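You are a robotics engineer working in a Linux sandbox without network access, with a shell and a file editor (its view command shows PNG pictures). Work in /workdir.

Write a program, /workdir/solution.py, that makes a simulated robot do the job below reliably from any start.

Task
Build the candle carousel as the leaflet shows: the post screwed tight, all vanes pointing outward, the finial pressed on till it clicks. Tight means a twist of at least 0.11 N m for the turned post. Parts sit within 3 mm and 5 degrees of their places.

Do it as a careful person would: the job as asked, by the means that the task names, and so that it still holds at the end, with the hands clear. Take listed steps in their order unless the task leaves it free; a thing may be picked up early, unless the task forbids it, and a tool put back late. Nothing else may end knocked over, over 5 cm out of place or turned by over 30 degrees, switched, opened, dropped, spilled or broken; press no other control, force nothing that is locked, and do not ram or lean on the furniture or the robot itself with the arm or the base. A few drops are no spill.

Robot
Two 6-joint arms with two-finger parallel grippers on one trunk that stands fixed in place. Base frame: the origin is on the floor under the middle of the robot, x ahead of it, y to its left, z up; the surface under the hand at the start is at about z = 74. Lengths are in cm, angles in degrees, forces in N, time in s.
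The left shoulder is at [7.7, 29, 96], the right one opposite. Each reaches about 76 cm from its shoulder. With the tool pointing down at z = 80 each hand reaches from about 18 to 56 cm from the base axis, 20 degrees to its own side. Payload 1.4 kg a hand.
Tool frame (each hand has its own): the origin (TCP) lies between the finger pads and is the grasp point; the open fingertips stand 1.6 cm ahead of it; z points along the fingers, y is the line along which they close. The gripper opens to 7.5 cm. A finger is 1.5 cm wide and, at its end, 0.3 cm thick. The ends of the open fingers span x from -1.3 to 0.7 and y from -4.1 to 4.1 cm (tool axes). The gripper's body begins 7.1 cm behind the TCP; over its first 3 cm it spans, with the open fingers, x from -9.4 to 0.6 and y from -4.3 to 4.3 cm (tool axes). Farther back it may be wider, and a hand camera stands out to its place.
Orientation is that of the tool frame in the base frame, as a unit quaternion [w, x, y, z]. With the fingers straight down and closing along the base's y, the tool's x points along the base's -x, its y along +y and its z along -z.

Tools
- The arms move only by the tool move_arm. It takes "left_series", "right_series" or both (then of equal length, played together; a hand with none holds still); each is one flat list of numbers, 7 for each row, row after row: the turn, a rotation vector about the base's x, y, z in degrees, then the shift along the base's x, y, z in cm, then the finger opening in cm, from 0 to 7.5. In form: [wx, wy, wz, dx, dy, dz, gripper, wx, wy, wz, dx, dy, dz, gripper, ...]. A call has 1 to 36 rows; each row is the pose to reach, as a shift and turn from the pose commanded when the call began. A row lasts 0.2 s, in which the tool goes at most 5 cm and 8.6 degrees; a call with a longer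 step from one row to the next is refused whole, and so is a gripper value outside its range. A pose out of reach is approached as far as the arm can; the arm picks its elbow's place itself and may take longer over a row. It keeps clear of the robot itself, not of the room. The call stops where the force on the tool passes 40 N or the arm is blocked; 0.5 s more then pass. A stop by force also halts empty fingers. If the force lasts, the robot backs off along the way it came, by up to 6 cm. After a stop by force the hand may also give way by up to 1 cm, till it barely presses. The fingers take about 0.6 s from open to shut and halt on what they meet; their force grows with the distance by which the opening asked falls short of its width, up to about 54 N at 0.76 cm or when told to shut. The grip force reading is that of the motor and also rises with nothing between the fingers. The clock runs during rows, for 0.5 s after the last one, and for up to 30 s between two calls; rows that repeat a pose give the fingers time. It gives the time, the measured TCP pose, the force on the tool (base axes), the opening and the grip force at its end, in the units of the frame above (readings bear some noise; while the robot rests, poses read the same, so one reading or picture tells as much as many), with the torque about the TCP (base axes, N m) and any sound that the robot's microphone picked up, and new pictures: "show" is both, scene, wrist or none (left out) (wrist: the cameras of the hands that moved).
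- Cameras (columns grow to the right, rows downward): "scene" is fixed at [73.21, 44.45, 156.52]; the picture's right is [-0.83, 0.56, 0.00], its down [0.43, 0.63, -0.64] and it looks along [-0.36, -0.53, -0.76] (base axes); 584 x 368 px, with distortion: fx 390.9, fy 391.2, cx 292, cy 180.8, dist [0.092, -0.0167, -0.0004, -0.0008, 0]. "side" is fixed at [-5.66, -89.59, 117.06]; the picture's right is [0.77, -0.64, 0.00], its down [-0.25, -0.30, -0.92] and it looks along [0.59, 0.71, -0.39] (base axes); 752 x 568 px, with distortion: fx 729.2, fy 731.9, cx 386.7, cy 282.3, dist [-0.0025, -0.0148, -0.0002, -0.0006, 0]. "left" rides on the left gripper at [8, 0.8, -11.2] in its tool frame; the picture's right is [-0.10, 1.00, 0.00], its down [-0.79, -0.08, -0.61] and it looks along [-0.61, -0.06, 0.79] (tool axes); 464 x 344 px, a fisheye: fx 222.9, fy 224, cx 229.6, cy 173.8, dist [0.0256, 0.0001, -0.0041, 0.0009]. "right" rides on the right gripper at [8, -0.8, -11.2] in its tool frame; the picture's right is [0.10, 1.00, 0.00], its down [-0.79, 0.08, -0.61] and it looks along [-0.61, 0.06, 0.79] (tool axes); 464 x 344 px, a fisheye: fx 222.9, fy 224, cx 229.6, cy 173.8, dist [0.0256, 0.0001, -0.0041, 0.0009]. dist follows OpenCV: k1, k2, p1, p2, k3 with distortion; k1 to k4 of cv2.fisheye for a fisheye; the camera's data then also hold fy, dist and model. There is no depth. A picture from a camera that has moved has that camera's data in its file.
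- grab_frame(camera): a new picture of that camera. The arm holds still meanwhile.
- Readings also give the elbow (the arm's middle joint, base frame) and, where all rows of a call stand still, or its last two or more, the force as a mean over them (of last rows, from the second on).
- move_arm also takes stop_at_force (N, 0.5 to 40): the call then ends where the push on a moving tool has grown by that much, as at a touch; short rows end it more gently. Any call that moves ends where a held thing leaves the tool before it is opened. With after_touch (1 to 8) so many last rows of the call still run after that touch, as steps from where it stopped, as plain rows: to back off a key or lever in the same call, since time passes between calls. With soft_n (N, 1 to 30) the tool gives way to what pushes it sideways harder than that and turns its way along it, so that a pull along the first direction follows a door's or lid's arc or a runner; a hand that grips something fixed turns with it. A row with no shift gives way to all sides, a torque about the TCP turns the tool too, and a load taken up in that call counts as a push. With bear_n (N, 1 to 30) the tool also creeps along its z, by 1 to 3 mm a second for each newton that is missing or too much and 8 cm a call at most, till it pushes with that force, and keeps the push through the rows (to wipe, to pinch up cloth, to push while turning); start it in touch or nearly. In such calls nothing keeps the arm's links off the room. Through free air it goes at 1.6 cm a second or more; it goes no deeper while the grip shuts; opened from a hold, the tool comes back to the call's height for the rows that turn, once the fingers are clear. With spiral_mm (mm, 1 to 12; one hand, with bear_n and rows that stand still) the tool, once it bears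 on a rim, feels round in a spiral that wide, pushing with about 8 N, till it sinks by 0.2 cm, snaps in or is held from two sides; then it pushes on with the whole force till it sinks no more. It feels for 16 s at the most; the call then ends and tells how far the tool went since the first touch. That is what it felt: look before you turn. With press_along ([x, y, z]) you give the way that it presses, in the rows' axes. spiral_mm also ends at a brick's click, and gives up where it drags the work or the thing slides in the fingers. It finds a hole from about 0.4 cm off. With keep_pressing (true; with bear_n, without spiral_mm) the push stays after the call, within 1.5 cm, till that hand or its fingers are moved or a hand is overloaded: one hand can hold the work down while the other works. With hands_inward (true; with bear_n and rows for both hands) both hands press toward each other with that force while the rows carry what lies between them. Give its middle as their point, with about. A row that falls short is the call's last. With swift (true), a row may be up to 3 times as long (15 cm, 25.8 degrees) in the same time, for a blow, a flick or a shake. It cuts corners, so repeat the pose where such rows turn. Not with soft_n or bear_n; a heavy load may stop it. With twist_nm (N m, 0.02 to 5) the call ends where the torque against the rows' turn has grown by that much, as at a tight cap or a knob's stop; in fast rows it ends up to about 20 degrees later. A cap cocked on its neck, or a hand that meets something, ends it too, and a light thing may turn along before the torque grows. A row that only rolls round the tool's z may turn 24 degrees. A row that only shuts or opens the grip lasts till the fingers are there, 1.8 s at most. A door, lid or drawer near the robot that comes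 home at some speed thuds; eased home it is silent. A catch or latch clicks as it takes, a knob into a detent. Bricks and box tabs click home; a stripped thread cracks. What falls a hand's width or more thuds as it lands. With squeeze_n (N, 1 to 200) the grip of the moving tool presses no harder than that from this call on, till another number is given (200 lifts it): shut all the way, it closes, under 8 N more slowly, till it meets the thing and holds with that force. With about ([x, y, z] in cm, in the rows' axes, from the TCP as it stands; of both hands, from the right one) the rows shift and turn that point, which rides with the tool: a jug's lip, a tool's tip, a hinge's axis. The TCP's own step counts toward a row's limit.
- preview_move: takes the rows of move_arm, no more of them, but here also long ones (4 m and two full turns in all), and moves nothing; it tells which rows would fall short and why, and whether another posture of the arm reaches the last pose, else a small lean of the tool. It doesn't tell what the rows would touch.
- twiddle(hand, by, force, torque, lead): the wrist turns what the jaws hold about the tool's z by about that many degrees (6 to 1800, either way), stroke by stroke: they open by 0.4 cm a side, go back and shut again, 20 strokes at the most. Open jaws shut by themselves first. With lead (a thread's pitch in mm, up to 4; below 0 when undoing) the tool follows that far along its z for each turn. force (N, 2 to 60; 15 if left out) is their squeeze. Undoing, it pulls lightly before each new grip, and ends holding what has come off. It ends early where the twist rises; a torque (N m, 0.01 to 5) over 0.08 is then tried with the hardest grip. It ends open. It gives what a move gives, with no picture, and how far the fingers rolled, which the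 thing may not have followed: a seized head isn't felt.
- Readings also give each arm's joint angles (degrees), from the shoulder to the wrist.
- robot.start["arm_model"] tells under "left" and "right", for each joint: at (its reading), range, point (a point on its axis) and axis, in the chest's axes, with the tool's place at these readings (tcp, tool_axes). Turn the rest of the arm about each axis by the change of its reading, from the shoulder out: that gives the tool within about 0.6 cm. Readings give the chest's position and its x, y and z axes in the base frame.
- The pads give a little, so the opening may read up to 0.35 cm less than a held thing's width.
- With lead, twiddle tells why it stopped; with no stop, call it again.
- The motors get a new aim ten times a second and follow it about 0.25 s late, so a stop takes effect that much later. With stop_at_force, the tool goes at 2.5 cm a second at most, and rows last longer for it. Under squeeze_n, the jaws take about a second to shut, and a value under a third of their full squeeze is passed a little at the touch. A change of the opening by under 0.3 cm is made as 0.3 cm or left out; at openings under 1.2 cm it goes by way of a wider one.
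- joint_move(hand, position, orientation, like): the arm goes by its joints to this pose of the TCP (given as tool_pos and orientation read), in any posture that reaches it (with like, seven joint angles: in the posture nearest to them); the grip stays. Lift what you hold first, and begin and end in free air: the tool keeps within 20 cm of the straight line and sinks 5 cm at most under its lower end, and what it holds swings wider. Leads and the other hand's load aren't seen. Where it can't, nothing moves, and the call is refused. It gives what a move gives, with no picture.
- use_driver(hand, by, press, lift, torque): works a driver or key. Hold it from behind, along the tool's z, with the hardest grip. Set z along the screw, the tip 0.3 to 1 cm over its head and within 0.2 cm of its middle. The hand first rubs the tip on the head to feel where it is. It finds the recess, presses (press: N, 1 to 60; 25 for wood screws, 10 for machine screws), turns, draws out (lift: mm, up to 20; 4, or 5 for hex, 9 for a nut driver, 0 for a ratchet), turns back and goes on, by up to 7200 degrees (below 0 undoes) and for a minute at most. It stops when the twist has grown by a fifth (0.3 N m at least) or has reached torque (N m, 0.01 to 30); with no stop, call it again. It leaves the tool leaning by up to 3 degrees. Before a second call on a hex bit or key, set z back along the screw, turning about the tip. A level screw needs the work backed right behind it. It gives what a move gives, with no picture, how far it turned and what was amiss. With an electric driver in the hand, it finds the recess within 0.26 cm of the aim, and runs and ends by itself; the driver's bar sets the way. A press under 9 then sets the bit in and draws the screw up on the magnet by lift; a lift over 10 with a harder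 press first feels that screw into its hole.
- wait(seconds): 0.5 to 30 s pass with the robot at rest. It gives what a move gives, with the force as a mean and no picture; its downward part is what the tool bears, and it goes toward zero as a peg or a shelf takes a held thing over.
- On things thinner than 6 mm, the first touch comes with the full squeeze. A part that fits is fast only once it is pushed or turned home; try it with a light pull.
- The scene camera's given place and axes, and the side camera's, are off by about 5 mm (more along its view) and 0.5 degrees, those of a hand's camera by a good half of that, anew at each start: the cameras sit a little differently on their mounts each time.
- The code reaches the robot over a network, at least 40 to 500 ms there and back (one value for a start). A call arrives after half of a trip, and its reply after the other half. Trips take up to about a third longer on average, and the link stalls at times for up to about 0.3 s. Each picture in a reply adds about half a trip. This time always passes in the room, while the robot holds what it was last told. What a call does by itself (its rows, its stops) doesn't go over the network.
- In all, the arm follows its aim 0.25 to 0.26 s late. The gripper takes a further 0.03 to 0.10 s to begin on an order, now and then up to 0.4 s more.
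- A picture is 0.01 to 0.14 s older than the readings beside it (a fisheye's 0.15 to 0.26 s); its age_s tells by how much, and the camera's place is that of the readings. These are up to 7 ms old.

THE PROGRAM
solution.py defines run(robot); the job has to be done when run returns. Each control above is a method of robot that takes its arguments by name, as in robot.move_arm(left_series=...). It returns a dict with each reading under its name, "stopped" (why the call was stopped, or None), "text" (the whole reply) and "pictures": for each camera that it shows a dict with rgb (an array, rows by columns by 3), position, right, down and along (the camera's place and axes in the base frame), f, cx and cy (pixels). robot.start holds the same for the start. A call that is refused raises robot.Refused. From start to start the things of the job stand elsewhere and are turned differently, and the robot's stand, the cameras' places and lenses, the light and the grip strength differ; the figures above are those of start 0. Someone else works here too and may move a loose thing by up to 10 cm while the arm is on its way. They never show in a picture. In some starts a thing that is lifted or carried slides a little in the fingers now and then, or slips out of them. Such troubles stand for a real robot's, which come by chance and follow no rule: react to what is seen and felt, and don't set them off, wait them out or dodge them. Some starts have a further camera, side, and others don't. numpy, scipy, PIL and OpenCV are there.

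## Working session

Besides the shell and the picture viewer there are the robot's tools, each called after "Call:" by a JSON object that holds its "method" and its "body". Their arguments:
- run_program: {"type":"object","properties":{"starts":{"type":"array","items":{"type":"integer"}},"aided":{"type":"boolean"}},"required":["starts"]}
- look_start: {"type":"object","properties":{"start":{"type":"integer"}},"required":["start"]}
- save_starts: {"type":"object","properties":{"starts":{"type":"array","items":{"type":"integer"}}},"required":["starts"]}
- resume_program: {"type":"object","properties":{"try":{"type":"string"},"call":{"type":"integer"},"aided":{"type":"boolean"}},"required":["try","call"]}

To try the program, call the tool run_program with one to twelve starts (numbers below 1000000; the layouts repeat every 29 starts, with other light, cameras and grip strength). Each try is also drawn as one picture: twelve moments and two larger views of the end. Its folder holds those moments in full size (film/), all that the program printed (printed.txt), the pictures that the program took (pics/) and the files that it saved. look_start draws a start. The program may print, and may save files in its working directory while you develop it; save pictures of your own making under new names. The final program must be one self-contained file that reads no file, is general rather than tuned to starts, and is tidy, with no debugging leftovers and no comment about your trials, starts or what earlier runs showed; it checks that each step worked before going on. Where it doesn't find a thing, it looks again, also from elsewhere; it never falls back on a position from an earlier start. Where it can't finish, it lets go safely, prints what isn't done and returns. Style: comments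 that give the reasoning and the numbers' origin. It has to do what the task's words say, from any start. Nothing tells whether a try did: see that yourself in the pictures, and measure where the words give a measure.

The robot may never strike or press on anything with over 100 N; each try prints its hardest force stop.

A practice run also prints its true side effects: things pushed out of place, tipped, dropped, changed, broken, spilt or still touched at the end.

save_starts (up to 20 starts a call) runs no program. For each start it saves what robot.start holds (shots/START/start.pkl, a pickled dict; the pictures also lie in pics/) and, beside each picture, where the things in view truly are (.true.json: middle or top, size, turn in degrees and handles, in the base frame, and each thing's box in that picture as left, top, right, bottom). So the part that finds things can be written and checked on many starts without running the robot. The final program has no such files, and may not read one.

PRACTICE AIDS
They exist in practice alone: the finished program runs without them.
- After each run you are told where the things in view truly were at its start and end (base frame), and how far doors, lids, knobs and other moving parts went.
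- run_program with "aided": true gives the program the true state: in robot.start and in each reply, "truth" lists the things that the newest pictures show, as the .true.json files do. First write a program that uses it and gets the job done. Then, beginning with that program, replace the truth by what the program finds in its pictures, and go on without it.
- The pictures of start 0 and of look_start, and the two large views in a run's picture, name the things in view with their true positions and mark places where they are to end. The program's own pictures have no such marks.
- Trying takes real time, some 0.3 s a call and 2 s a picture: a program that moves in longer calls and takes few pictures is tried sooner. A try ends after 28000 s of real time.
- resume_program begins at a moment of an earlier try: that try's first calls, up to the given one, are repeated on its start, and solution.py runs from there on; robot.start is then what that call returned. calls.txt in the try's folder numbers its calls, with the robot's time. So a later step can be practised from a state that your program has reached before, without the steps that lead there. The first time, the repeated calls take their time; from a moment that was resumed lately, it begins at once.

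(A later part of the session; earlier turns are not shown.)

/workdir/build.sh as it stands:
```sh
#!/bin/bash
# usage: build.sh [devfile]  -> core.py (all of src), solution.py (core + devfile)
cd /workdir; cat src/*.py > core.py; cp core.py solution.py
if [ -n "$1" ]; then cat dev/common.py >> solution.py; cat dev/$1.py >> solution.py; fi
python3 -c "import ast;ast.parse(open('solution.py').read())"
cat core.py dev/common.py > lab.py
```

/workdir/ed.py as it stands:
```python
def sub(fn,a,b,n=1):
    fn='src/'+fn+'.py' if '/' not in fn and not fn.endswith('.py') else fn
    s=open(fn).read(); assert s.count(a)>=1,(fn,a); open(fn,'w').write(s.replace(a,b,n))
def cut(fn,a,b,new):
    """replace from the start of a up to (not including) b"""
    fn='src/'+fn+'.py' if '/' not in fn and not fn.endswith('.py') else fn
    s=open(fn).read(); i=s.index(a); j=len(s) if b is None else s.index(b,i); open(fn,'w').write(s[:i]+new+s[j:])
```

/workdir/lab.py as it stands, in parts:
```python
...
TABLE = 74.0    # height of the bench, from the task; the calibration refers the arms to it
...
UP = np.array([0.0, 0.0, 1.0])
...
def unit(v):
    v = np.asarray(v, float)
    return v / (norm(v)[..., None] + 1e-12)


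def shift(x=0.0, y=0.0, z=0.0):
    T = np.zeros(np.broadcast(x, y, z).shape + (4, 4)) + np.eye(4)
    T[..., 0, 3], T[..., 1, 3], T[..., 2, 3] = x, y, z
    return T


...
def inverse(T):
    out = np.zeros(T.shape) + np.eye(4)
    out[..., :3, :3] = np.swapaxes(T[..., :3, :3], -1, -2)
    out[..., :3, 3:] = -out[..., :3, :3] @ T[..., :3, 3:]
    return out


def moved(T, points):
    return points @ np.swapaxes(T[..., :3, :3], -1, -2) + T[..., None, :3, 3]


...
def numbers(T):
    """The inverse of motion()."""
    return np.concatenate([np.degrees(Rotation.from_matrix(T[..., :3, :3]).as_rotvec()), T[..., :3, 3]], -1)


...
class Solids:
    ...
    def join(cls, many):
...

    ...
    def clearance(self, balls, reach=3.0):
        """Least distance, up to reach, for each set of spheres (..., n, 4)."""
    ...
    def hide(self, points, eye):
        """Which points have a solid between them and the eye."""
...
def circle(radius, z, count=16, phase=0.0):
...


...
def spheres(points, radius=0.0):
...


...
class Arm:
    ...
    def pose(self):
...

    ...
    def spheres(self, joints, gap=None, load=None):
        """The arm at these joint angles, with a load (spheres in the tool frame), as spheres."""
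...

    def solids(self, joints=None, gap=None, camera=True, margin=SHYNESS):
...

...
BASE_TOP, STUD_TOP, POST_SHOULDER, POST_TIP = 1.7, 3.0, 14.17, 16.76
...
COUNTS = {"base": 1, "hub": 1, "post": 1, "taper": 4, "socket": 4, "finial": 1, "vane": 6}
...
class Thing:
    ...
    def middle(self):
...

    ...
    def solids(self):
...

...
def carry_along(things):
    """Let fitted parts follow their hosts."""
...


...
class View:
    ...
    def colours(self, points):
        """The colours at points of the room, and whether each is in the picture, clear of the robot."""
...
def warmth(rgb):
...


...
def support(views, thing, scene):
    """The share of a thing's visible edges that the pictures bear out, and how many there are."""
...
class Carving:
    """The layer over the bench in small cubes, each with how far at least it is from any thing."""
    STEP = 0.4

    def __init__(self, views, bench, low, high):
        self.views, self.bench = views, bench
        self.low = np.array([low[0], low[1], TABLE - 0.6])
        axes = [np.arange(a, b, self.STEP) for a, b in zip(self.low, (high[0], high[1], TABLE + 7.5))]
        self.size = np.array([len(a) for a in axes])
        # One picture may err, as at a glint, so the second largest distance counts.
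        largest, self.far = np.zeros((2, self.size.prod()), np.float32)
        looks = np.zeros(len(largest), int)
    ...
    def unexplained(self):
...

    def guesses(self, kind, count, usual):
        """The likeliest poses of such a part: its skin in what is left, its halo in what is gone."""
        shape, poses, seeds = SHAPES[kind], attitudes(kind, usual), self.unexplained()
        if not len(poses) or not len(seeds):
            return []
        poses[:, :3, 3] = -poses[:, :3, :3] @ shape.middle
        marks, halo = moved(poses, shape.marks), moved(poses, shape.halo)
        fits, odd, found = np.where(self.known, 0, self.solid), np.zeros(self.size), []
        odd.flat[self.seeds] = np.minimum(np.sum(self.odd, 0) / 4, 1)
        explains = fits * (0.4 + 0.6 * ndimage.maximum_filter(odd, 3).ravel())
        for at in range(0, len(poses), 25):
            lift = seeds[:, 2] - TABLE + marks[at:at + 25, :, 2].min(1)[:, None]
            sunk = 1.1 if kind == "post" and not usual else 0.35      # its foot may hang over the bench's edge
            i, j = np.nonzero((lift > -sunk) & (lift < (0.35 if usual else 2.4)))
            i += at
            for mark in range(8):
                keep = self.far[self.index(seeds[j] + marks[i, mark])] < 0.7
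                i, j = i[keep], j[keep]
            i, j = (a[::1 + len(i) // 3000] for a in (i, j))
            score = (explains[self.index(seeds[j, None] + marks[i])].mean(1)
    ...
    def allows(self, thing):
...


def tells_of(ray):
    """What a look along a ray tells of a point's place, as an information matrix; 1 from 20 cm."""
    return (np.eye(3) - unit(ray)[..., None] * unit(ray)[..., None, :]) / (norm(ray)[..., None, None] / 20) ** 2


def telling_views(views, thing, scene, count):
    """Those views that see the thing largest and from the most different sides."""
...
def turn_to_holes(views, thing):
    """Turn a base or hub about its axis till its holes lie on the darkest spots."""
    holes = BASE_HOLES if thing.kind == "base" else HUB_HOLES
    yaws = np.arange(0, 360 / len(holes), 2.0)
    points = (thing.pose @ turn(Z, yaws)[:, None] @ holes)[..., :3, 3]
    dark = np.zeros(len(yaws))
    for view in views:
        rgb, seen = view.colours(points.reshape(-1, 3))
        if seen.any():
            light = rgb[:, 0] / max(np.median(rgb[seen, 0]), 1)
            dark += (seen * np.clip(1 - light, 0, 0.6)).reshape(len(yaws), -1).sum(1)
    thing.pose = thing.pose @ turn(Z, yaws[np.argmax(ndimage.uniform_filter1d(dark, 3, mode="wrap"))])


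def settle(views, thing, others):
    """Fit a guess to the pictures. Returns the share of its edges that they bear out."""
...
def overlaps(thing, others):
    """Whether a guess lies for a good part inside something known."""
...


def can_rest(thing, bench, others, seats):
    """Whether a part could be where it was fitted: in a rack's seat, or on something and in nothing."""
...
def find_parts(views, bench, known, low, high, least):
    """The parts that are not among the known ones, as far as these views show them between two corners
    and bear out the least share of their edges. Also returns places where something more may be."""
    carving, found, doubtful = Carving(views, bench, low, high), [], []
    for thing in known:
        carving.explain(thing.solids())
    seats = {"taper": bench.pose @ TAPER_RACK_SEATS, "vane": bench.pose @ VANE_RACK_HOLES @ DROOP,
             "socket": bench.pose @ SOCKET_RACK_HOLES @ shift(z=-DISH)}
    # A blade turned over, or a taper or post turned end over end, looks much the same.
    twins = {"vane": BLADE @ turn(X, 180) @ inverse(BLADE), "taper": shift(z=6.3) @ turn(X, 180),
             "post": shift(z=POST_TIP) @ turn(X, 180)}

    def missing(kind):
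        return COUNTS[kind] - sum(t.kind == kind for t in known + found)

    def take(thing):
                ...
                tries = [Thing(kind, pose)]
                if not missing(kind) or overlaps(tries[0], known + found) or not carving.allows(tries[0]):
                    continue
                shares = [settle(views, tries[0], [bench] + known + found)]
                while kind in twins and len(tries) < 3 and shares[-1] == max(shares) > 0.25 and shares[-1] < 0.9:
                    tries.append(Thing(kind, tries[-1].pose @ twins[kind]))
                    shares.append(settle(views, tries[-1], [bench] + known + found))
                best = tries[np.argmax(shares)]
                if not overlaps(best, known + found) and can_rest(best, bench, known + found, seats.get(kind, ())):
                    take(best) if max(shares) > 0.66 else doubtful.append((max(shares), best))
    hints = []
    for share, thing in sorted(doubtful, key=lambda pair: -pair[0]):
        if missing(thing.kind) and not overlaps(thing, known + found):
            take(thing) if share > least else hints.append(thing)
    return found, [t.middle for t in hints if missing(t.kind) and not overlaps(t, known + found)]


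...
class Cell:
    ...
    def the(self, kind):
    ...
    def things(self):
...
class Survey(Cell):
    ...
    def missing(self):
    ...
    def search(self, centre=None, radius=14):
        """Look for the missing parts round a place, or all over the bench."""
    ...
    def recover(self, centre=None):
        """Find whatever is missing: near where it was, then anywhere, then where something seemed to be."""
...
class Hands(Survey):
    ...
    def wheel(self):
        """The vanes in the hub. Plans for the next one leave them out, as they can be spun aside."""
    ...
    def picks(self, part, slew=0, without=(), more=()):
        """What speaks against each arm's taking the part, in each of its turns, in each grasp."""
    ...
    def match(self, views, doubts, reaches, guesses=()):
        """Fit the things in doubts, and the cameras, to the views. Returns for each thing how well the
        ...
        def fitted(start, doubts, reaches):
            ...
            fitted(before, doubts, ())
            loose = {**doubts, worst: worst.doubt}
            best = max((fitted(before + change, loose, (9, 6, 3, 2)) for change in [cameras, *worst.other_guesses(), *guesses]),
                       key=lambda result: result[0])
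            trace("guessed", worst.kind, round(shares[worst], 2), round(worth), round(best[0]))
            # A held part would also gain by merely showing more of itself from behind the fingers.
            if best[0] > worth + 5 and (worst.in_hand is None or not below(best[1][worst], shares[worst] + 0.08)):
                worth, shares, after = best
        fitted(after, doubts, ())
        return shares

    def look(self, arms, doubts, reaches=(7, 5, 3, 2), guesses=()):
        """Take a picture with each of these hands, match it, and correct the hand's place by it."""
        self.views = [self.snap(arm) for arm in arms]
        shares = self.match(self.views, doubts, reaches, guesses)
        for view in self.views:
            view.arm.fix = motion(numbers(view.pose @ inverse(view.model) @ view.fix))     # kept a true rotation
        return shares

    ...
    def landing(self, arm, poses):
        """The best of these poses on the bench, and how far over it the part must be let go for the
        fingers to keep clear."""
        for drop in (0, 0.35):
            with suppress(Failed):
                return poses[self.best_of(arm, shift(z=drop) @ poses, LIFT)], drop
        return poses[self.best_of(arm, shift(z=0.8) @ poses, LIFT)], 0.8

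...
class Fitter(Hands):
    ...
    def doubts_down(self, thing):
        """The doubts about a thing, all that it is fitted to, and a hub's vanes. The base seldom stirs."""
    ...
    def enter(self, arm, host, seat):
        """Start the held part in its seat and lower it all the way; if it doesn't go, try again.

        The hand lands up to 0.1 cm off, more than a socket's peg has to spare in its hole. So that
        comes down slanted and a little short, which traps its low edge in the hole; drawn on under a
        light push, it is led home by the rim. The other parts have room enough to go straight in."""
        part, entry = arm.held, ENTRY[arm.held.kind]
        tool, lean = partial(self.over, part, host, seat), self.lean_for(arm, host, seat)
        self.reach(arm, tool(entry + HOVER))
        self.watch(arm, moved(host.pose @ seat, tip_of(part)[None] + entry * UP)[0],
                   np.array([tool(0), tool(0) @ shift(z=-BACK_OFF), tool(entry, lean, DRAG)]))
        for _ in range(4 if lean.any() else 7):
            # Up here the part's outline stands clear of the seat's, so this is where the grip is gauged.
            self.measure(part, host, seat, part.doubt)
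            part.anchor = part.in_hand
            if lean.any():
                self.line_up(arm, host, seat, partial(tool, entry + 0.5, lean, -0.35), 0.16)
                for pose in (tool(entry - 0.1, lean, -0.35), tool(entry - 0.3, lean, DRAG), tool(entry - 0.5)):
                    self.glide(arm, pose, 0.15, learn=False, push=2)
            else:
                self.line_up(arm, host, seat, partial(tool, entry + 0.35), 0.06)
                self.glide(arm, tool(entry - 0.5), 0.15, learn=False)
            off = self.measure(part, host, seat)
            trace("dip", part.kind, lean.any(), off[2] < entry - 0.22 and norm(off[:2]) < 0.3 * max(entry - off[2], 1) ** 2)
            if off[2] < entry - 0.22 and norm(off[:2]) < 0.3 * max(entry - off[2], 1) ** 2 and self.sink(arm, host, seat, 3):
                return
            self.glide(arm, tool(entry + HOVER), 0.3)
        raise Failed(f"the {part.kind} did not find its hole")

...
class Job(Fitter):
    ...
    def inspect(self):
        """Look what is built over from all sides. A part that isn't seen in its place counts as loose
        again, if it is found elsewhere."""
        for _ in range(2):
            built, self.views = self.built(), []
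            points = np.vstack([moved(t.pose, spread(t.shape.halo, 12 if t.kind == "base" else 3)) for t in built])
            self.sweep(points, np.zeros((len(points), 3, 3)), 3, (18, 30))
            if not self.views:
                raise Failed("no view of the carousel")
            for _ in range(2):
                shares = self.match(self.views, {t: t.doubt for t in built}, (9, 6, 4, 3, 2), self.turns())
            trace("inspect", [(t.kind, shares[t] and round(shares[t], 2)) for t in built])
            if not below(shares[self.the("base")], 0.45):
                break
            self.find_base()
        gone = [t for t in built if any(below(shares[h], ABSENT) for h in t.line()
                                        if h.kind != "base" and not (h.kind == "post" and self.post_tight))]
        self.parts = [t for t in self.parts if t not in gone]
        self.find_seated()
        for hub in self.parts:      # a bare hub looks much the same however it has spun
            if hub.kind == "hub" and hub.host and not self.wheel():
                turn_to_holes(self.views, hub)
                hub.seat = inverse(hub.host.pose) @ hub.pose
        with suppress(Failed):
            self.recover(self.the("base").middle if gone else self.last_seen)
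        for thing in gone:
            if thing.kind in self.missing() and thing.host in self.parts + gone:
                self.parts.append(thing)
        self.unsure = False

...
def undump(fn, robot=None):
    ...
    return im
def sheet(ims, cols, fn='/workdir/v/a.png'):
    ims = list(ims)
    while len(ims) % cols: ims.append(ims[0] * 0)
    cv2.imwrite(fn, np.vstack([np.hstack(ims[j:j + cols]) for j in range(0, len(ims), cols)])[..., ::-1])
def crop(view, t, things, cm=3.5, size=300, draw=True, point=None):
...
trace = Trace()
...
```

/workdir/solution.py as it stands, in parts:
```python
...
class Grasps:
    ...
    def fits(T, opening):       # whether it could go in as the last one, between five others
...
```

```bash
cd /workdir && grep -n "^def circle" -A5 src/10_geometry.py; cat > /tmp/e.py <<'EOF'
import sys; sys.path.insert(0,'/workdir')
from ed import *
sub('55_search','''    yaws = np.arange(0, 360 / len(holes), 2.0)
''','''    yaws = np.fft.ifftshift(np.arange(-180 / len(holes), 180 / len(holes), 1.5))     # beginning with no turn
''')
sub('80_hands','''        fitted(after, doubts, ())
        return shares
''','''        fitted(after, doubts, ())
        for hub in doubts:      # a bare hub looks much the same however it has spun, but for its holes
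            if hub.kind == "hub" and hub.host and not any(t.host is hub for t in self.parts) and shares[hub]:
                turn_to_holes(views, hub)
                if support(views, hub, Solids.join(t.solids() for t in self.things()))[0] > shares[hub] + 0.02:
                    trace("HOLES", numbers(inverse(hub.host.pose @ hub.seat) @ hub.pose))
                    hub.seat, hub.anchor = inverse(hub.host.pose) @ hub.pose, None
                carry_along(self.parts)
        return shares
''')
cut('90_job','''        for hub in self.parts:      # a bare hub''','''        with suppress(Failed):
            self.recover(self.the("base").middle''','')
sub('85_fit','''        for _ in range(4 if lean.any() else 7):
''','''        # Should the pictures mislead, the later tries are made a little off, each to another side.
        for aside in np.zeros((4, 3)) if lean.any() else np.vstack([np.zeros((2, 3)), circle(0.12, 0, 5)[[0, 2, 4, 1, 3]]]):
            tool = partial(self.over, part, host, shift(*aside) @ seat)
''')
EOF
python3 /tmp/e.py; ./build.sh full; export OMP_NUM_THREADS=1; cat > t104.py <<'EOF'
from lab import *
import glob,re
fn='runs/041_start105/f'+re.search(r'\[(\d+) .*did not find',open('runs/041_start105/trace.txt').read())[1]+'.pkl'
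c=undump(fn); h=c.the('hub')
for _ in range(2): print(c.match(c.views,c.doubts_down(h),(6,4,3,2)).values())
n=0
for fn in sorted(glob.glob('m/040_start*/*_hub.pkl')+glob.glob('m/040_start*/*measure_vane.pkl')):
    c,doubts,reaches,guesses=undump(fn); h=c.the('hub')
    if h.host and not c.wheel() and h in doubts: n+=1; c.match(c.views,doubts,reaches,guesses)
print(n)
EOF
python3 t104.py | grep -v guessed
```

```text
184:def circle(radius, z, count=16, phase=0.0):
185-    a = (np.arange(count) + phase) * 2 * np.pi / count
186-    return np.c_[radius * np.cos(a), radius * np.sin(a), np.full(count, z)]
187-
188-
189-def drum(radius, z0, z1):
HOLES [  0.   0. -18.   0.   0.   0.]
dict_values([np.float64(0.7669874014528404), np.float64(0.8843788982449147), np.float64(0.9031415839029163)])
dict_values([np.float64(0.8338756480896712), np.float64(0.8917791831912965), np.float64(0.9039969775566248)])
25
```

```bash
cd /workdir && export OMP_NUM_THREADS=1; cat > t104.py <<'EOF'
from lab import *
import glob
R={}
for fn in sorted(glob.glob('runs/04[01]_*/end.pkl')):
    c=undump(fn); sc=Solids.join(t.solids() for t in c.things())
    for v in c.views:
        eye=v.pose[:3,3]
        for t in c.parts:
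            if t.kind=='base': P=moved(t.pose,np.vstack([circle(4.5,1.75,24),circle(8.5,1.75,24)]))
            elif t.kind in('socket','taper','finial'):
                m=moved(t.pose,np.outer({'socket':(1.8,2.2,2.6),'taper':(2.5,3.5,4.5),'finial':(1,1.5,2)}[t.kind],UP)); P=m+unit((eye-m)*(1,1,0))*{'socket':1,'taper':.8,'finial':1.25}[t.kind]
            else: continue
            rgb,seen=v.colours(P); seen&=~sc.hide(P,eye); R.setdefault(t.kind,[]).extend(warmth(rgb[seen]))
for k in R: print(k,len(R[k]),np.percentile(R[k],(1,5,25,50,75,95,99)))
EOF
python3 t104.py
```

```text
base 3907 [0.17 0.19 0.23 0.26 0.28 0.32 0.37]
taper 1161 [0.26 0.46 0.55 0.59 0.61 0.64 0.67]
socket 1180 [0.29 0.47 0.59 0.63 0.67 0.73 0.77]
finial 346 [0.27 0.4  0.61 0.67 0.7  0.73 0.75]
```

```bash
cd /workdir && cat > /tmp/e.py <<'EOF'
import sys; sys.path.insert(0,'/workdir')
from ed import *
sub('55_search','''    STEP = 0.4
''','''    STEP, KINDS = 0.4, tuple(COUNTS)
    floor = TABLE
''')
sub('55_search','''        if not len(poses) or not len(seeds):''','''        if not len(poses) or not len(seeds) or kind not in self.KINDS:''')
sub('55_search','lift = seeds[:, 2] - TABLE +','lift = seeds[:, 2] - self.floor +')
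sub('55_search','''def tells_of(ray):''','''class OverBase(Carving):
    """The layer over the base, where no mat shows. Its wood has a warmth of 0.2 to 0.35; wax, brass
    and the finial's paint have 0.5 to 0.75."""
    KINDS = ("taper", "socket", "finial")

    def __init__(self, views, base, scene):
        self.floor, self.size = base.pose[2, 3] + BASE_TOP, np.array([61, 61, 16])
        self.low = np.r_[base.pose[:2, 3] - 12, self.floor - 0.6]
        points, looks, votes = self.points(np.arange(self.size.prod())), 0, 0
        for view in views:
            rgb, seen = view.colours(points)
            seen[seen] = ~scene.hide(points[seen], view.pose[:3, 3])
            looks, votes = looks + seen, votes + (seen & (warmth(rgb) > 0.42))
        self.solid, self.known = (votes + 0.5) / (looks + 1), scene.clearance(spheres(points)[:, None]) < 0.1
        self.far, self.seeds = 1 - self.solid, np.flatnonzero(self.solid > 0.75)
        self.odd = np.ones((4, len(self.seeds)), bool)
        self.explain(scene)

    def explain(self, solids):
        self.odd &= solids.clearance(spheres(self.points(self.seeds))[:, None]) > 0.45


def tells_of(ray):''')
sub('55_search','''    carving, found, doubtful = Carving(views, bench, low, high), [], []
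    for thing in known:
        carving.explain(thing.solids())
''','''    carvings, found, doubtful = [Carving(views, bench, low, high)], [], []
    for thing in known:
        carvings[0].explain(thing.solids())
        if thing.kind == "base" and thing.tilt < 1:
            carvings.append(OverBase(views, thing, Solids.join(t.solids() for t in known)))
''')
sub('55_search','''        carving.explain(thing.solids())

    for usual in (True, False):''','''        for carving in carvings:
            carving.explain(thing.solids())

    for carving, usual in product(carvings, (True, False)):''')
EOF
python3 /tmp/e.py; ./build.sh full; export OMP_NUM_THREADS=1; cat > t104.py <<'EOF'
from lab import *
import glob
ims=[]
for f in ('f979','f1205','f1374','f1604','f1834','f2081','f2315'):
    c=undump(f'runs/040_start68/{f}.pkl'); b=c.the('base'); t0=time.time(); n=len(c.parts)
    found,h=find_parts(c.views,c.bench,c.parts,b.middle[:2]-20,b.middle[:2]+20,.48)
    o=OverBase(c.views,b,Solids.join(t.solids() for t in c.parts))
    print(f,len(c.views),c.missing(),len(o.unexplained()),[(t.kind,t.middle,round(t.tilt),settle(c.views,t,c.things())) for t in found],np.round(h[:2]),round(time.time()-t0))
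    for t in found:
        c.parts.append(t); t.tries=0
        print('  picks',[np.isfinite(c.picks(t,s)).sum() for s in (0,15,-15,30,-30)])
        for v in telling_views(c.views,t,Solids.join(x.solids() for x in c.parts[:-1]),2): ims.append(crop(v,t,c.things(),6,250))
if ims: sheet(ims[:12],6)
EOF
python3 t104.py
```

```text
f979 6 ['taper'] 32 [] [[ 62. -25.  75.]
 [ 62.   2.  75.]] 2
f1205 6 ['taper'] 319 [('taper', array([38.92, -7.66, 81.27]), 146, np.float64(0.550618864496285))] [] 3
  picks [np.int64(18), np.int64(20), np.int64(18), np.int64(33), np.int64(27)]
f1374 1 ['taper'] 0 [] [] 0
f1604 6 ['taper'] 207 [('taper', array([41.52, -8.2 , 76.55]), 90, np.float64(0.7622471635597298))] [] 2
  picks [np.int64(0), np.int64(0), np.int64(0), np.int64(0), np.int64(0)]
f1834 6 ['taper'] 373 [] [[52. -8. 75.]
 [52. -8. 75.]] 2
f2081 6 ['taper'] 945 [('taper', array([48.26, -4.92, 79.21]), 43, np.float64(0.8731257001614743))] [] 3
  picks [np.int64(53), np.int64(89), np.int64(92), np.int64(91), np.int64(98)]
f2315 6 ['taper'] 0 [] [[46.  5. 75.]
 [46.  5. 75.]] 1
```

View /workdir/v/a.png

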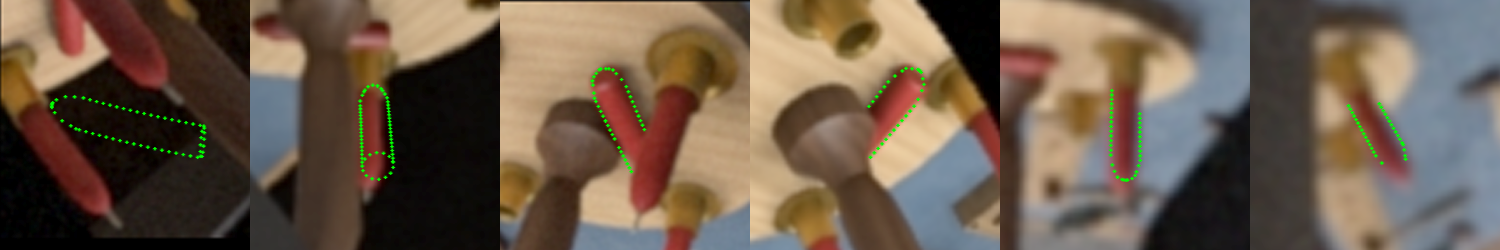

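```bash
cd /workdir && for f in $(grep -l "left the tool" runs/0[234]*/trace.txt); do n=$(grep -n "FAILURE.*left the tool" $f | cut -d: -f1); for k in $n; do echo "$(dirname $f | cut -c6-) $(head -$k $f | grep '\] pick' | tail -1 | cut -d' ' -f4-5) | $(sed -n ${k}p $f | sed -E "s/.*stopped in (row [0-9]+).*'\) /\1 /" | cut -c1-70) | $(tail -n +$k $f | grep -m1 'found [1-9]\|seated? [a-z]* 0.[5-9]' | cut -c1-80)"; done; done; ls -d runs/0[234]* | wc -l
```

```text
033_start14 socket left | row 9 send < follow < travel < reach < enter < fit < step < work | [366 688s] found 1 [('socket', ([37. , 37.2, 75.6]), 0)] missing [] []
033_start4 post left | row 18 send < follow < travel < reach < enter < fit < step < work | [166 403s] found 1 [('post', ([36.5, -3.8, 76.7]), 100)] missing [] []
033_start5 post right | row 4 send < follow < travel < reach < enter < fit < step < work | [256 593s] found 1 [('post', ([ 56.8, -15.2,  75.5]), 95)] missing [] []
033_start5 socket left | row 20 send < follow < travel < viewpoint < sweep < search < recover < | [982 1800s] found 1 [('socket', ([45.1, 14.3, 75.5]), 120)] missing [] []
038_start16 vane right | row 4 send < follow < spin < spin_for < fetch < fit < step < work | [1424 3556s] found 1 [('vane', ([ 74.1, -71. ,  75.1]), 92)] missing [] []
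038_start25 hub right | row 7 send < follow < glide < pick < fetch < fit < step < work | [556 1342s] found 1 [('hub', ([ 55.8, -27.6,  76.4]), 0)] missing [] []
038_start27 socket left | row 7 send < follow < glide < pick < fetch < fit < step < work | [348 982s] found 1 [('socket', ([71.9, 28.3, 75.5]), 55)] missing [] []
041_start105 post left | row 32 send < follow < travel < reach < put_down < fetch < fit < step  | [142 443s] found 1 [('post', ([55.4, 30.3, 75.5]), 95)] missing [] []
104
```

```bash
cd /workdir && cat > /tmp/e.py <<'EOF'
import sys; sys.path.insert(0,'/workdir')
from ed import *
sub('55_search','''[:, None]) > 0.45


''','''[:, None]) > 0.45

    def bears(self, thing):
        """A guess that ends in the air has fitted itself onto a standing taper."""
        return self.allows(thing) and abs(moved(thing.pose, thing.shape.marks)[:, 2].min() - self.floor) < 0.45


''')
sub('55_search','''                if not overlaps(best, known + found) and can_rest(best, bench, known + found, seats.get(kind, ())):
''','''                if (not overlaps(best, known + found) and can_rest(best, bench, known + found, seats.get(kind, ()))
                        and (carving is carvings[0] or carving.bears(best))):
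''')
EOF
python3 /tmp/e.py; ./build.sh full; export OMP_NUM_THREADS=1; python3 t104.py | cut -c1-150; cat > t105.py <<'EOF'
# phantoms on finished carousels: pretend that one more part of each kind is missing
from lab import *
import glob,lab
for k in OverBase.KINDS: lab.COUNTS[k]+=1
for fn in sorted(glob.glob('runs/041_*/end.pkl')):
    c=undump(fn); b=c.the('base')
    found,h=find_parts(c.views,c.bench,c.parts,b.middle[:2]-14,b.middle[:2]+14,.48)
    print(fn[5:17],[(t.kind,t.middle-b.middle,round(t.tilt)) for t in found],flush=True)
EOF
python3 t105.py; cat src/10_geometry.py | head -30; cat dev/full.py
```

```text
f979 6 ['taper'] 32 [] [[ 62. -25.  75.]
 [ 62.   2.  75.]] 2
f1205 6 ['taper'] 319 [] [[ 41.   7.  74.]
 [ 62. -26.  75.]] 3
f1374 1 ['taper'] 0 [] [] 0
f1604 6 ['taper'] 207 [] [[53. -7. 75.]
 [52. -9. 75.]] 2
f1834 6 ['taper'] 373 [] [[52. -8. 75.]
 [52. -8. 75.]] 2
f2081 6 ['taper'] 945 [] [[ 53. -13.  75.]
 [ 53. -15.  75.]] 3
f2315 6 ['taper'] 0 [] [[46.  5. 75.]
 [46.  5. 75.]] 1
041_start102 []
041_start103 []
041_start105 []
041_start106 []
041_start107 []
041_start108 []
041_start109 []
041_start110 []
041_start92/ []
041_start93/ []
041_start94/ []
041_start96/ []
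from contextlib import suppress
from functools import partial
from itertools import product

import cv2
import numpy as np
from scipy import ndimage
from scipy.sparse.csgraph import dijkstra
from scipy.spatial import ConvexHull, KDTree
from scipy.spatial.distance import cdist
from scipy.spatial.transform import Rotation

TABLE = 74.0    # height of the bench, from the task; the calibration refers the arms to it
X, Y, Z = range(3)
UP = np.array([0.0, 0.0, 1.0])


class Failed(Exception):
    """A step did not work; the caller looks again and retries, or gives up."""


class Stopped(Failed):
    """The robot ended a move early."""


# ---------------------------------------------------------------------------------------------
# Poses: 4 x 4 matrices, in cm and degrees. Most helpers take whole stacks of them.
# ---------------------------------------------------------------------------------------------

def norm(v):
def run(robot):
    robot = Tap(robot); trace.robot = robot
    finish(Job(robot))
```

```bash
cd /workdir && cat > /tmp/e.py <<'EOF'
import sys; sys.path.insert(0,'/workdir')
from ed import *
sub('55_search','''return self.allows(thing) and abs(''','''return abs(''')
EOF
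python3 /tmp/e.py; ./build.sh full; export OMP_NUM_THREADS=1; python3 t104.py | cut -c1-150 | grep -v "^ \[" ; python3 t105.py | grep -v "\[\]$"
```

```text
f979 6 ['taper'] 32 [] [[ 62. -25.  75.]
f1205 6 ['taper'] 319 [] [[ 41.   7.  74.]
f1374 1 ['taper'] 0 [] [] 0
f1604 6 ['taper'] 207 [('taper', array([41.52, -8.2 , 76.55]), 90, np.float64(0.7622471635597298))] [] 2
  picks [np.int64(0), np.int64(0), np.int64(0), np.int64(0), np.int64(0)]
f1834 6 ['taper'] 373 [] [[52. -8. 75.]
f2081 6 ['taper'] 945 [] [[ 53. -13.  75.]
f2315 6 ['taper'] 0 [] [[46.  5. 75.]
```

```bash
cd /workdir && cat > src/00_header.py <<'EOF'
"""Builds the candle carousel in the leaflet's order: base, post, sockets, tapers, hub, vanes, finial.

The arms are soft and truly stand centimetres from where they are read, while the pegs have about a
millimetre to spare. So the program first calibrates both arms on the bench's racks, and then works
by sight: a model of each part is fitted to the edges in the hand cameras' pictures, and one hand
watches while the other fits. Every step is checked by a look, by the fingers' gap, by the twist or
by the click. After a setback, whatever is in doubt is looked for again and the step is retried.

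Lengths are in cm, angles in degrees, forces in N.
"""
EOF
cat > clean.py <<'EOF'
import re,ast,glob
src=''.join(open(f).read() for f in sorted(glob.glob('/workdir/src/*.py')))
out=''.join(l for l in src.splitlines(True) if not re.match(r'\s*(trace|shot|save_step|trace_failure)\(',l))
tree=ast.parse(out); open('/workdir/solution.py','w').write(out)
names=[n for n in ast.walk(tree)]
used={n.id for n in names if isinstance(n,ast.Name) and isinstance(n.ctx,ast.Load)}|{n.attr for n in names if isinstance(n,ast.Attribute) and isinstance(n.ctx,ast.Load)}
defined={n.name for n in names if isinstance(n,(ast.FunctionDef,ast.ClassDef))}|{n.id for n in names if isinstance(n,ast.Name) and isinstance(n.ctx,ast.Store)}|{n.attr for n in names if isinstance(n,ast.Attribute) and isinstance(n.ctx,ast.Store)}|{a.asname or a.name for n in names if isinstance(n,(ast.Import,ast.ImportFrom)) for a in n.names}
print('unused',sorted(defined-used))
import builtins
args={a.arg for n in names if isinstance(n,ast.arguments) for a in n.args+n.kwonlyargs+[x for x in (n.vararg,n.kwarg) if x]}|{n.name for n in names if isinstance(n,ast.ExceptHandler)}
print('undefined',sorted({n.id for n in names if isinstance(n,ast.Name)}-defined-args-set(dir(builtins))))
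for f in (n for n in names if isinstance(n,ast.FunctionDef)):
    st={n.id for n in ast.walk(f) if isinstance(n,ast.Name) and isinstance(n.ctx,ast.Store)}|{a.arg for a in f.args.args}; ld={n.id for n in ast.walk(f) if isinstance(n,ast.Name) and isinstance(n.ctx,ast.Load)}
    if st-ld-{'_','self'}: print('local unused',f.name,st-ld-{'_','self'})
L=out.splitlines(); print(len(L),'lines; over 120:',sum(len(l)>120 for l in L),'over 130:',[(i+1,len(l)) for i,l in enumerate(L) if len(l)>130])
EOF
python3 clean.py; grep -n -i -E "(#|\"\"\").*\b(start|starts|run|runs|trial|trials|practice|debug|showed|seemed|measured|tuned|often|seldom)\b" solution.py | cut -c1-190; grep -n "robot.log\|said(\|open(\|pickle" solution.py
```

```text
unused ['_']
undefined []
2785 lines; over 120: 41 over 130: [(661, 131), (1843, 132), (2136, 132), (2508, 135)]
215:# The arms' build. Link lengths and joint ranges are those of robot.start["arm_model"].
289:# A finger in cross sections: (z, its back's x, its thickness), measured in the hand cameras'
346:# What lies between the motors' readings and the camera, fitted anew at each start: the stand's
475:# The parts' shapes. Their sizes were measured by fitting these models to many calibrated pictures.
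563:# A vane's origin is the top of its peg, its x runs along the blade, which is pitched about x.
626:        self.tries = 0          # how often handling it has failed
898:                    # Where a held part's edge runs close by another, the two are easily mixed up.
1346:        if learn and not push:      # friction differs from start to start, so the leads are kept up to date
1419:            tight = 1 / (np.maximum(self.room(arm, nodes, scene, load=load), 0) + 0.3)  # long legs from there seldom work
1423:                # A leg that is blocked also speaks against the legs that run close by it.
1631:            for view in self.views:     # one that locked on wrongly starts afresh from the common fit
1694:        """Find whatever is missing: near where it was, then anywhere, then where something seemed to be."""
1763:    """The rows, less those in which the hand would run into another piece of the same part."""
1969:        if part.anchor is None:     # far things are often seen a little too low
2263:        """The doubts about a thing, all that it is fitted to, and a hub's vanes. The base seldom stirs."""
2302:        """Start the held part in its seat and lower it all the way; if it doesn't go, try again.
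```

```bash
cd /workdir && cat src/20_kinematics.py src/30_arm.py | grep -v "^$" | grep -E "#|\"\"\"|^[A-Z_, ]+ =" | cut -c1-170
```

```text
# ---------------------------------------------------------------------------------------------
# The arms' build. Link lengths and joint ranges are those of robot.start["arm_model"].
# ---------------------------------------------------------------------------------------------
SIDES = {"left": 1, "right": -1}
UPPER_ARM, FOREARM, WRIST_LINK, HAND = 26.4, (24.5, 0.0, 6.0), 7.4, (16.63, 0.0, -4.4)
# The range that is planned in: room is left for the servo's offsets, and the elbow and wrist keep
# away from their stretched ends, where the tool pose no longer tells the joints apart.
PLAN_RANGE = np.array([[-80, -35, 20, -82, 14, -110], [95, 105, 148, 82, 166, 110]], float)
    """The frames of the five links and of the tool, for joint angles (..., 6)."""
    """Joint angles for tool poses, elbow up; NaN where a pose is too far."""
    M = turn(Z, -np.degrees(swing)) @ T @ turn(Y, -90)
    """A point on each joint's axis, and the axis' direction; both (..., 6, 3)."""
    F = links(side, q)
    """About what the arm's own weight asks of each joint, in N m. Light arms bend under it."""
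    F = links(side, q)
    """Degrees left to the nearest end of the planned range; below 0 for a pose out of reach."""
    T = shift(*reply[name + "_tool_pos"])
# A finger in cross sections: (z, its back's x, its thickness), measured in the hand cameras'
# pictures and rounded up to the task's figures. Its front is straight, at x = FINGER_FRONT.
FINGER = ((1.55, -0.7, 0.3), (0.23, -1.85, 0.45), (-1.27, -2.8, 0.7), (-3.2, -4.6, 1.5), (-5.6, -9.0, 2.5))
FINGER_FRONT = 0.65
    """Corner points of the +y finger's convex pieces, its pad at y = 0."""
    """Points on the +y finger's skin, densest at the tip."""
FINGER_SOLIDS, FINGER_POINTS = Solids.around(*finger_clouds()), spheres(finger_points())
MIRROR = np.diag([1.0, -1.0, 1.0, 1.0])
# The gripper's body, its motor and the camera's boom (tool frame), as solids and as spheres.
BODY_SOLIDS = Solids.around(box((-9.6, 0.9), (-5.2, 5.2), (-10.2, -5.6)), drum(3.6, -17, -10) + [-4.4, 0, 0])
CAMERA_SOLIDS = Solids.around(box((6.2, 9.9), (-2.3, 2.3), (-13.2, -9.6)), box((-1, 7), (-1.3, 1.3), (-13, -10.4)))
BODY_SPHERES = np.vstack([spheres(box((-8.2, -5.7, -3.1, -0.5), (-3.9, -1.3, 1.3, 3.9), (-7.2, -9.2)), 1.7),
# Upper arm, forearm and the link to the wrist, each in its own frame.
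LINK_SOLIDS = {1: Solids.around(box((-4, 4), (-5, 5), (0, 30.5))),
LINK_SPHERES = {1: spheres(box((0,), (0,), (20, 26.4)), 5.0),
# The robot's slab, its mast and the two shoulders.
TRUNK = Solids.around(box((-15, 17.5), (-43, 43), (70, 86)), drum(4, 86, 170) + [-2, 0, 0],
    """The hand at one opening or at many. All but the fingers is padded, as it is known less well."""
# ---------------------------------------------------------------------------------------------
# One arm: where it truly is, and how to bring it somewhere in spite of its soft, sticky joints.
# ---------------------------------------------------------------------------------------------
# What lies between the motors' readings and the camera, fitted anew at each start: the stand's
# tilt and place, the joints' zeros, their bend per N m, the camera's seat, and the gears' play.
STAND, ZERO, BEND, SEAT, PLAY = (slice(6 * k, 6 * k + 6) for k in range(5))
USUAL_ERRORS = np.r_[np.zeros(12), 0, 0.02, 0.05, 0.6, 0.5, 0, np.zeros(6), -0.15, -0.06, -0.04, -0.12, -0.15, -0.11]
ERROR_SPREAD = np.r_[1.0, 1.2, 0.4, 0.4, 0.4, 0.5, 0.8, 1.2, 1.2, 2, 2, 3, 1e-3, 0.05, 0.08, 0.3, 0.3, 1e-3,
# A moving joint trails its aim by about so many degrees, and by more for each N m that it bears.
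FRICTION, LOAD_FRICTION = np.array([0.48, 0.5, 0.52, 1.05, 0.95, 0.75]), np.array([0, 0.115, 0.115, 0, 0, 0])
WAYS = np.array([[-1], [1]])                        # the two ways that a joint turns
STIFFNESS = np.radians([80, 80, 80, 10, 10, 10])    # N m per degree
SHYNESS = 2.2                                       # cm that the robot itself keeps between its links
ROW_CM, ROW_DEGREES, ROWS = 4.8, 8.2, 36            # just inside move_arm's limits
        self.aim = self.read.copy()                     # the commanded pose, as joint angles
        self.adrift = False                             # whether that is known only roughly
        self.lead = WAYS * FRICTION                     # aim less reading while moving either way
        self.strain = np.zeros(6)                       # the part of the aim that is there to push
        self.grip = min(self.gap, 7.5)                  # the commanded opening
        self.fix = np.eye(4)                            # what the last look nearby adds to the model
        self.trail = np.zeros((0, 6))                   # the way by which it came, to leave a tight place
        self.held, self.grasp = None, None              # the part in the hand, and in which grasp
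        self.grasp_spoilt = False                       # whether that part has to be taken anew
        """The pose is read more finely than the joints are, but near full stretch it tells them badly."""
        """The camera's pose in the tool frame."""
        """The true joint angles. All planning is done in these."""
        """The arm at these joint angles, with a load (spheres in the tool frame), as spheres."""
        F = self.frames(joints)
        F = self.frames(self.joints if joints is None else joints)
        """Tool poses for these aims, with as many more between them as the row limits ask."""
            T = links(self.side, aims)[-1]
        """How far the aim must lie beyond these joint angles for the tool to push with a force. It
        isn't along the push: the soft wrist would turn aside."""
        """Aims that lead each joint by its friction, in whichever way it has to move.
        Also returns the way (-1, 0, 1) in which each joint moves last, and how far it runs so."""
            # A joint that stuck at its last try needs that lead and more to break away.
```

```bash
cd /workdir && grep -n -E '^.{121,}$' src/*.py | grep -v -E ':\s*(trace|shot)\(' | sed -E 's#^src/([0-9]+)_[a-z]+\.py#\1#'
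```

```text
30:40:        fine, coarse = joints_for(self.side, read_pose(reply, self.name)), np.delete(reply[self.name + "_joint angles"], 2)
40:121:                      .turned((0.23, BASE_TOP), (0.23, STUD_TOP), (0, STUD_TOP)).round_holes(BASE_HOLES, 0.92).done(1.8),
40:171:            return SEATED * {"hub": (2, 2, 12, 1, 1, 1), "vane": (3, 3, 3, 2, 2, 2)}.get(self.kind, (2, 2, 2, 1.5, 1.5, 1))
40:190:        moves = [shift(x, y) @ middle @ turn(Z, yaw) @ inverse(middle) for x, y, yaw in product((-1, 0, 1), (-1, 0, 1), (-12, 12))]
50:77:        k = np.flatnonzero(outer | ((shape.sharp == CREASE) & (a > 0.1) & (b > 0.1)) | ((shape.sharp == RIM) & (a > 0.3)))
50:218:                    blocks.append((6 * (len(views) + free.index(mover)) + np.arange(6), twist_slopes(F, points, slopes)))
50:252:    lines = [(*pair, 10, (0, 1, 0)) for pair in zip(outer, outer[1:])] + [((0.56, 0.05, 1.51), (0.56, 0.2, 1.51), 3, UP)]
60:34:        solids = [TRUNK, self.clutter] + [t.solids() for t in self.parts if t not in but and not (arm and arm.held is t)]
60:141:                choices.append((norm(error - J @ step) ** 2 + (used * (0.14 ** 2 + stuck ** 2) * (J * J).sum(0)).sum(), step))
60:181:                drawn = self.random.normal(self.random.choice(np.vstack([vias, ends, ends]), 70 * stage - 80), 12 * berth)
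60:183:            tight = 1 / (np.maximum(self.room(arm, nodes, scene, load=load), 0) + 0.3)  # long legs from there seldom work
60:205:                    return self.paced(*(np.concatenate([legs[p][k] for p in zip(chain, chain[1:])]) for k in (0, 1)), load)
70:98:            shares = [support([v for v in self.views if v.arm is arm], self.bench, self.bench.solids())[0] for arm in self.arms]
70:124:            height = max([height] + [t.middle[2] + t.shape.size - t.line()[-1].pose[2, 3] for t in self.parts if t.host])
70:132:            self.sweep(points, known, (7 if centre is None else 4), np.add((12, 22), max(height, 4 + 4 * (centre is None))))
70:148:            found, hints = find_parts(self.views, self.bench, [t for t in self.parts if t.in_hand is None], low, high, least)
70:150:                if thing.kind == "taper" and thing.tilt < 6 and norm(thing.middle - seat[:3, 3] - thing.shape.middle) < 0.6:
75:53:    return Grasps([row for row in rows if solids.clearance(carried(row[0], hand_spheres(row[1] + 0.3))) > -0.4], squeeze, turns)
75:114:    "base": grasps_of("base", [(on_axis(p, 0.5, floor=BASE_TOP + 0.15), 0.46, 1.8, abs(p) / 60, True) for p in PITCHES], 200),
75:117:                  + [(pinch((3.2, 0, HUB_TOP / 2), sign * UP, turn(Z, 180 + lean)[:3, 0], 0.6), HUB_TOP, 1.6, 2.0, False)
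75:120:    "socket": grasps_of("socket", [(on_axis(p, 0.9, floor=1.9 - (p / 95) ** 2), 1.78, 1.6, abs(p) / 90, True) for p in PITCHES]
75:131:    "finial": grasps_of("finial", [(on_axis(p, 0.6, 1.2), 2.24, 1.6, abs(p) / 90, abs(p) < 85) for p in (0, 15, -15) + STEEP], 200),
80:82:            ways += [yaw @ LIES[part.kind] @ flips for yaw in turn(Z, np.arange(0, 360, 20) + self.random.uniform(0, 20))]
80:149:            total = np.array([self.picks(part, slew) if slew else picks for slew in slews]) + (0 if anyhow else onward[:, None])
80:162:        marks = [t for t in self.things() if t not in doubts and (t.in_hand is None or any(v.arm.held is t for v in views))
80:185:            best = max((fitted(before + change, loose, (9, 6, 3, 2)) for change in [cameras, *worst.other_guesses(), *guesses]),
80:295:        askew = [inverse(slewed(arm.pose, left)) @ arm.pose @ part.in_hand for left in np.linspace(0, slew, 1 + abs(slew) // 8)[1:]]
80:334:                poses = np.concatenate([rest for rest in self.rests(part, scene) if rest[0, 2, 2] > 0.99 or not upright])
80:337:        lowest = min(moved(part.pose, part.shape.points)[:, 2].min(), carried(arm.pose, hand_spheres(arm.gap))[:, 2].min())
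85:9:ENTRY = {"post": STUD_TOP - BASE_TOP - THREAD, "socket": DISH, "taper": CUP_TOP - CUP_FLOOR, "hub": POST_TIP - POST_SHOULDER,
85:39:        return {t: t.doubt / (4 if t.kind == "base" else 1) for t in thing.line() + self.wheel() * (thing.kind == "hub")}
85:72:        joints = arm.solve(np.array([self.over(part, host, seat, ENTRY[part.kind] - 0.3, lean, DRAG) for lean in leans]))
85:90:        for aside in np.zeros((4, 3)) if lean.any() else np.vstack([np.zeros((2, 3)), circle(0.12, 0, 5)[[0, 2, 4, 1, 3]]]):
85:104:            if off[2] < entry - 0.22 and norm(off[:2]) < 0.3 * max(entry - off[2], 1) ** 2 and self.sink(arm, host, seat, 3):
87:45:            self.spin(hub, steps[np.argmin(cost.min(1) + 0.02 * np.abs(steps) - 0.15 * (cost < cost.min() + 0.4).sum(1))])
87:80:                    twist = self.follow(arm, arm.solve(tools(part)), learn=False, push=8, twist_nm=0.7)[arm.name + "_moment"][2]
87:101:        cost = np.array([self.rate(arm, poses, grasps, upright, self.obstacles(but=[finial]), 1.0) for arm in self.arms])
90:36:        in_the_way = [t for t in self.parts if t.kind != "base" and norm((moved(t.pose, t.shape.marks) - self.site)[:, :2]).min() < 12]
90:46:        points, known = moved(base.pose, circle(BASE_HOLES[0, :2, 3] @ unit([1, 1]), BASE_TOP + 0.1, 12)), np.zeros((12, 3, 3))
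90:64:        return [(t, hole @ shift(z=height) @ turned) for t, hole in holes for turned in turns[:1 if kind == "vane" else None]]
90:213:            return sum(np.isfinite(self.picks(part, slew, without)).sum() for slew in (0, 30, -30)[:1 if part.tilt < 20 else 3])
```

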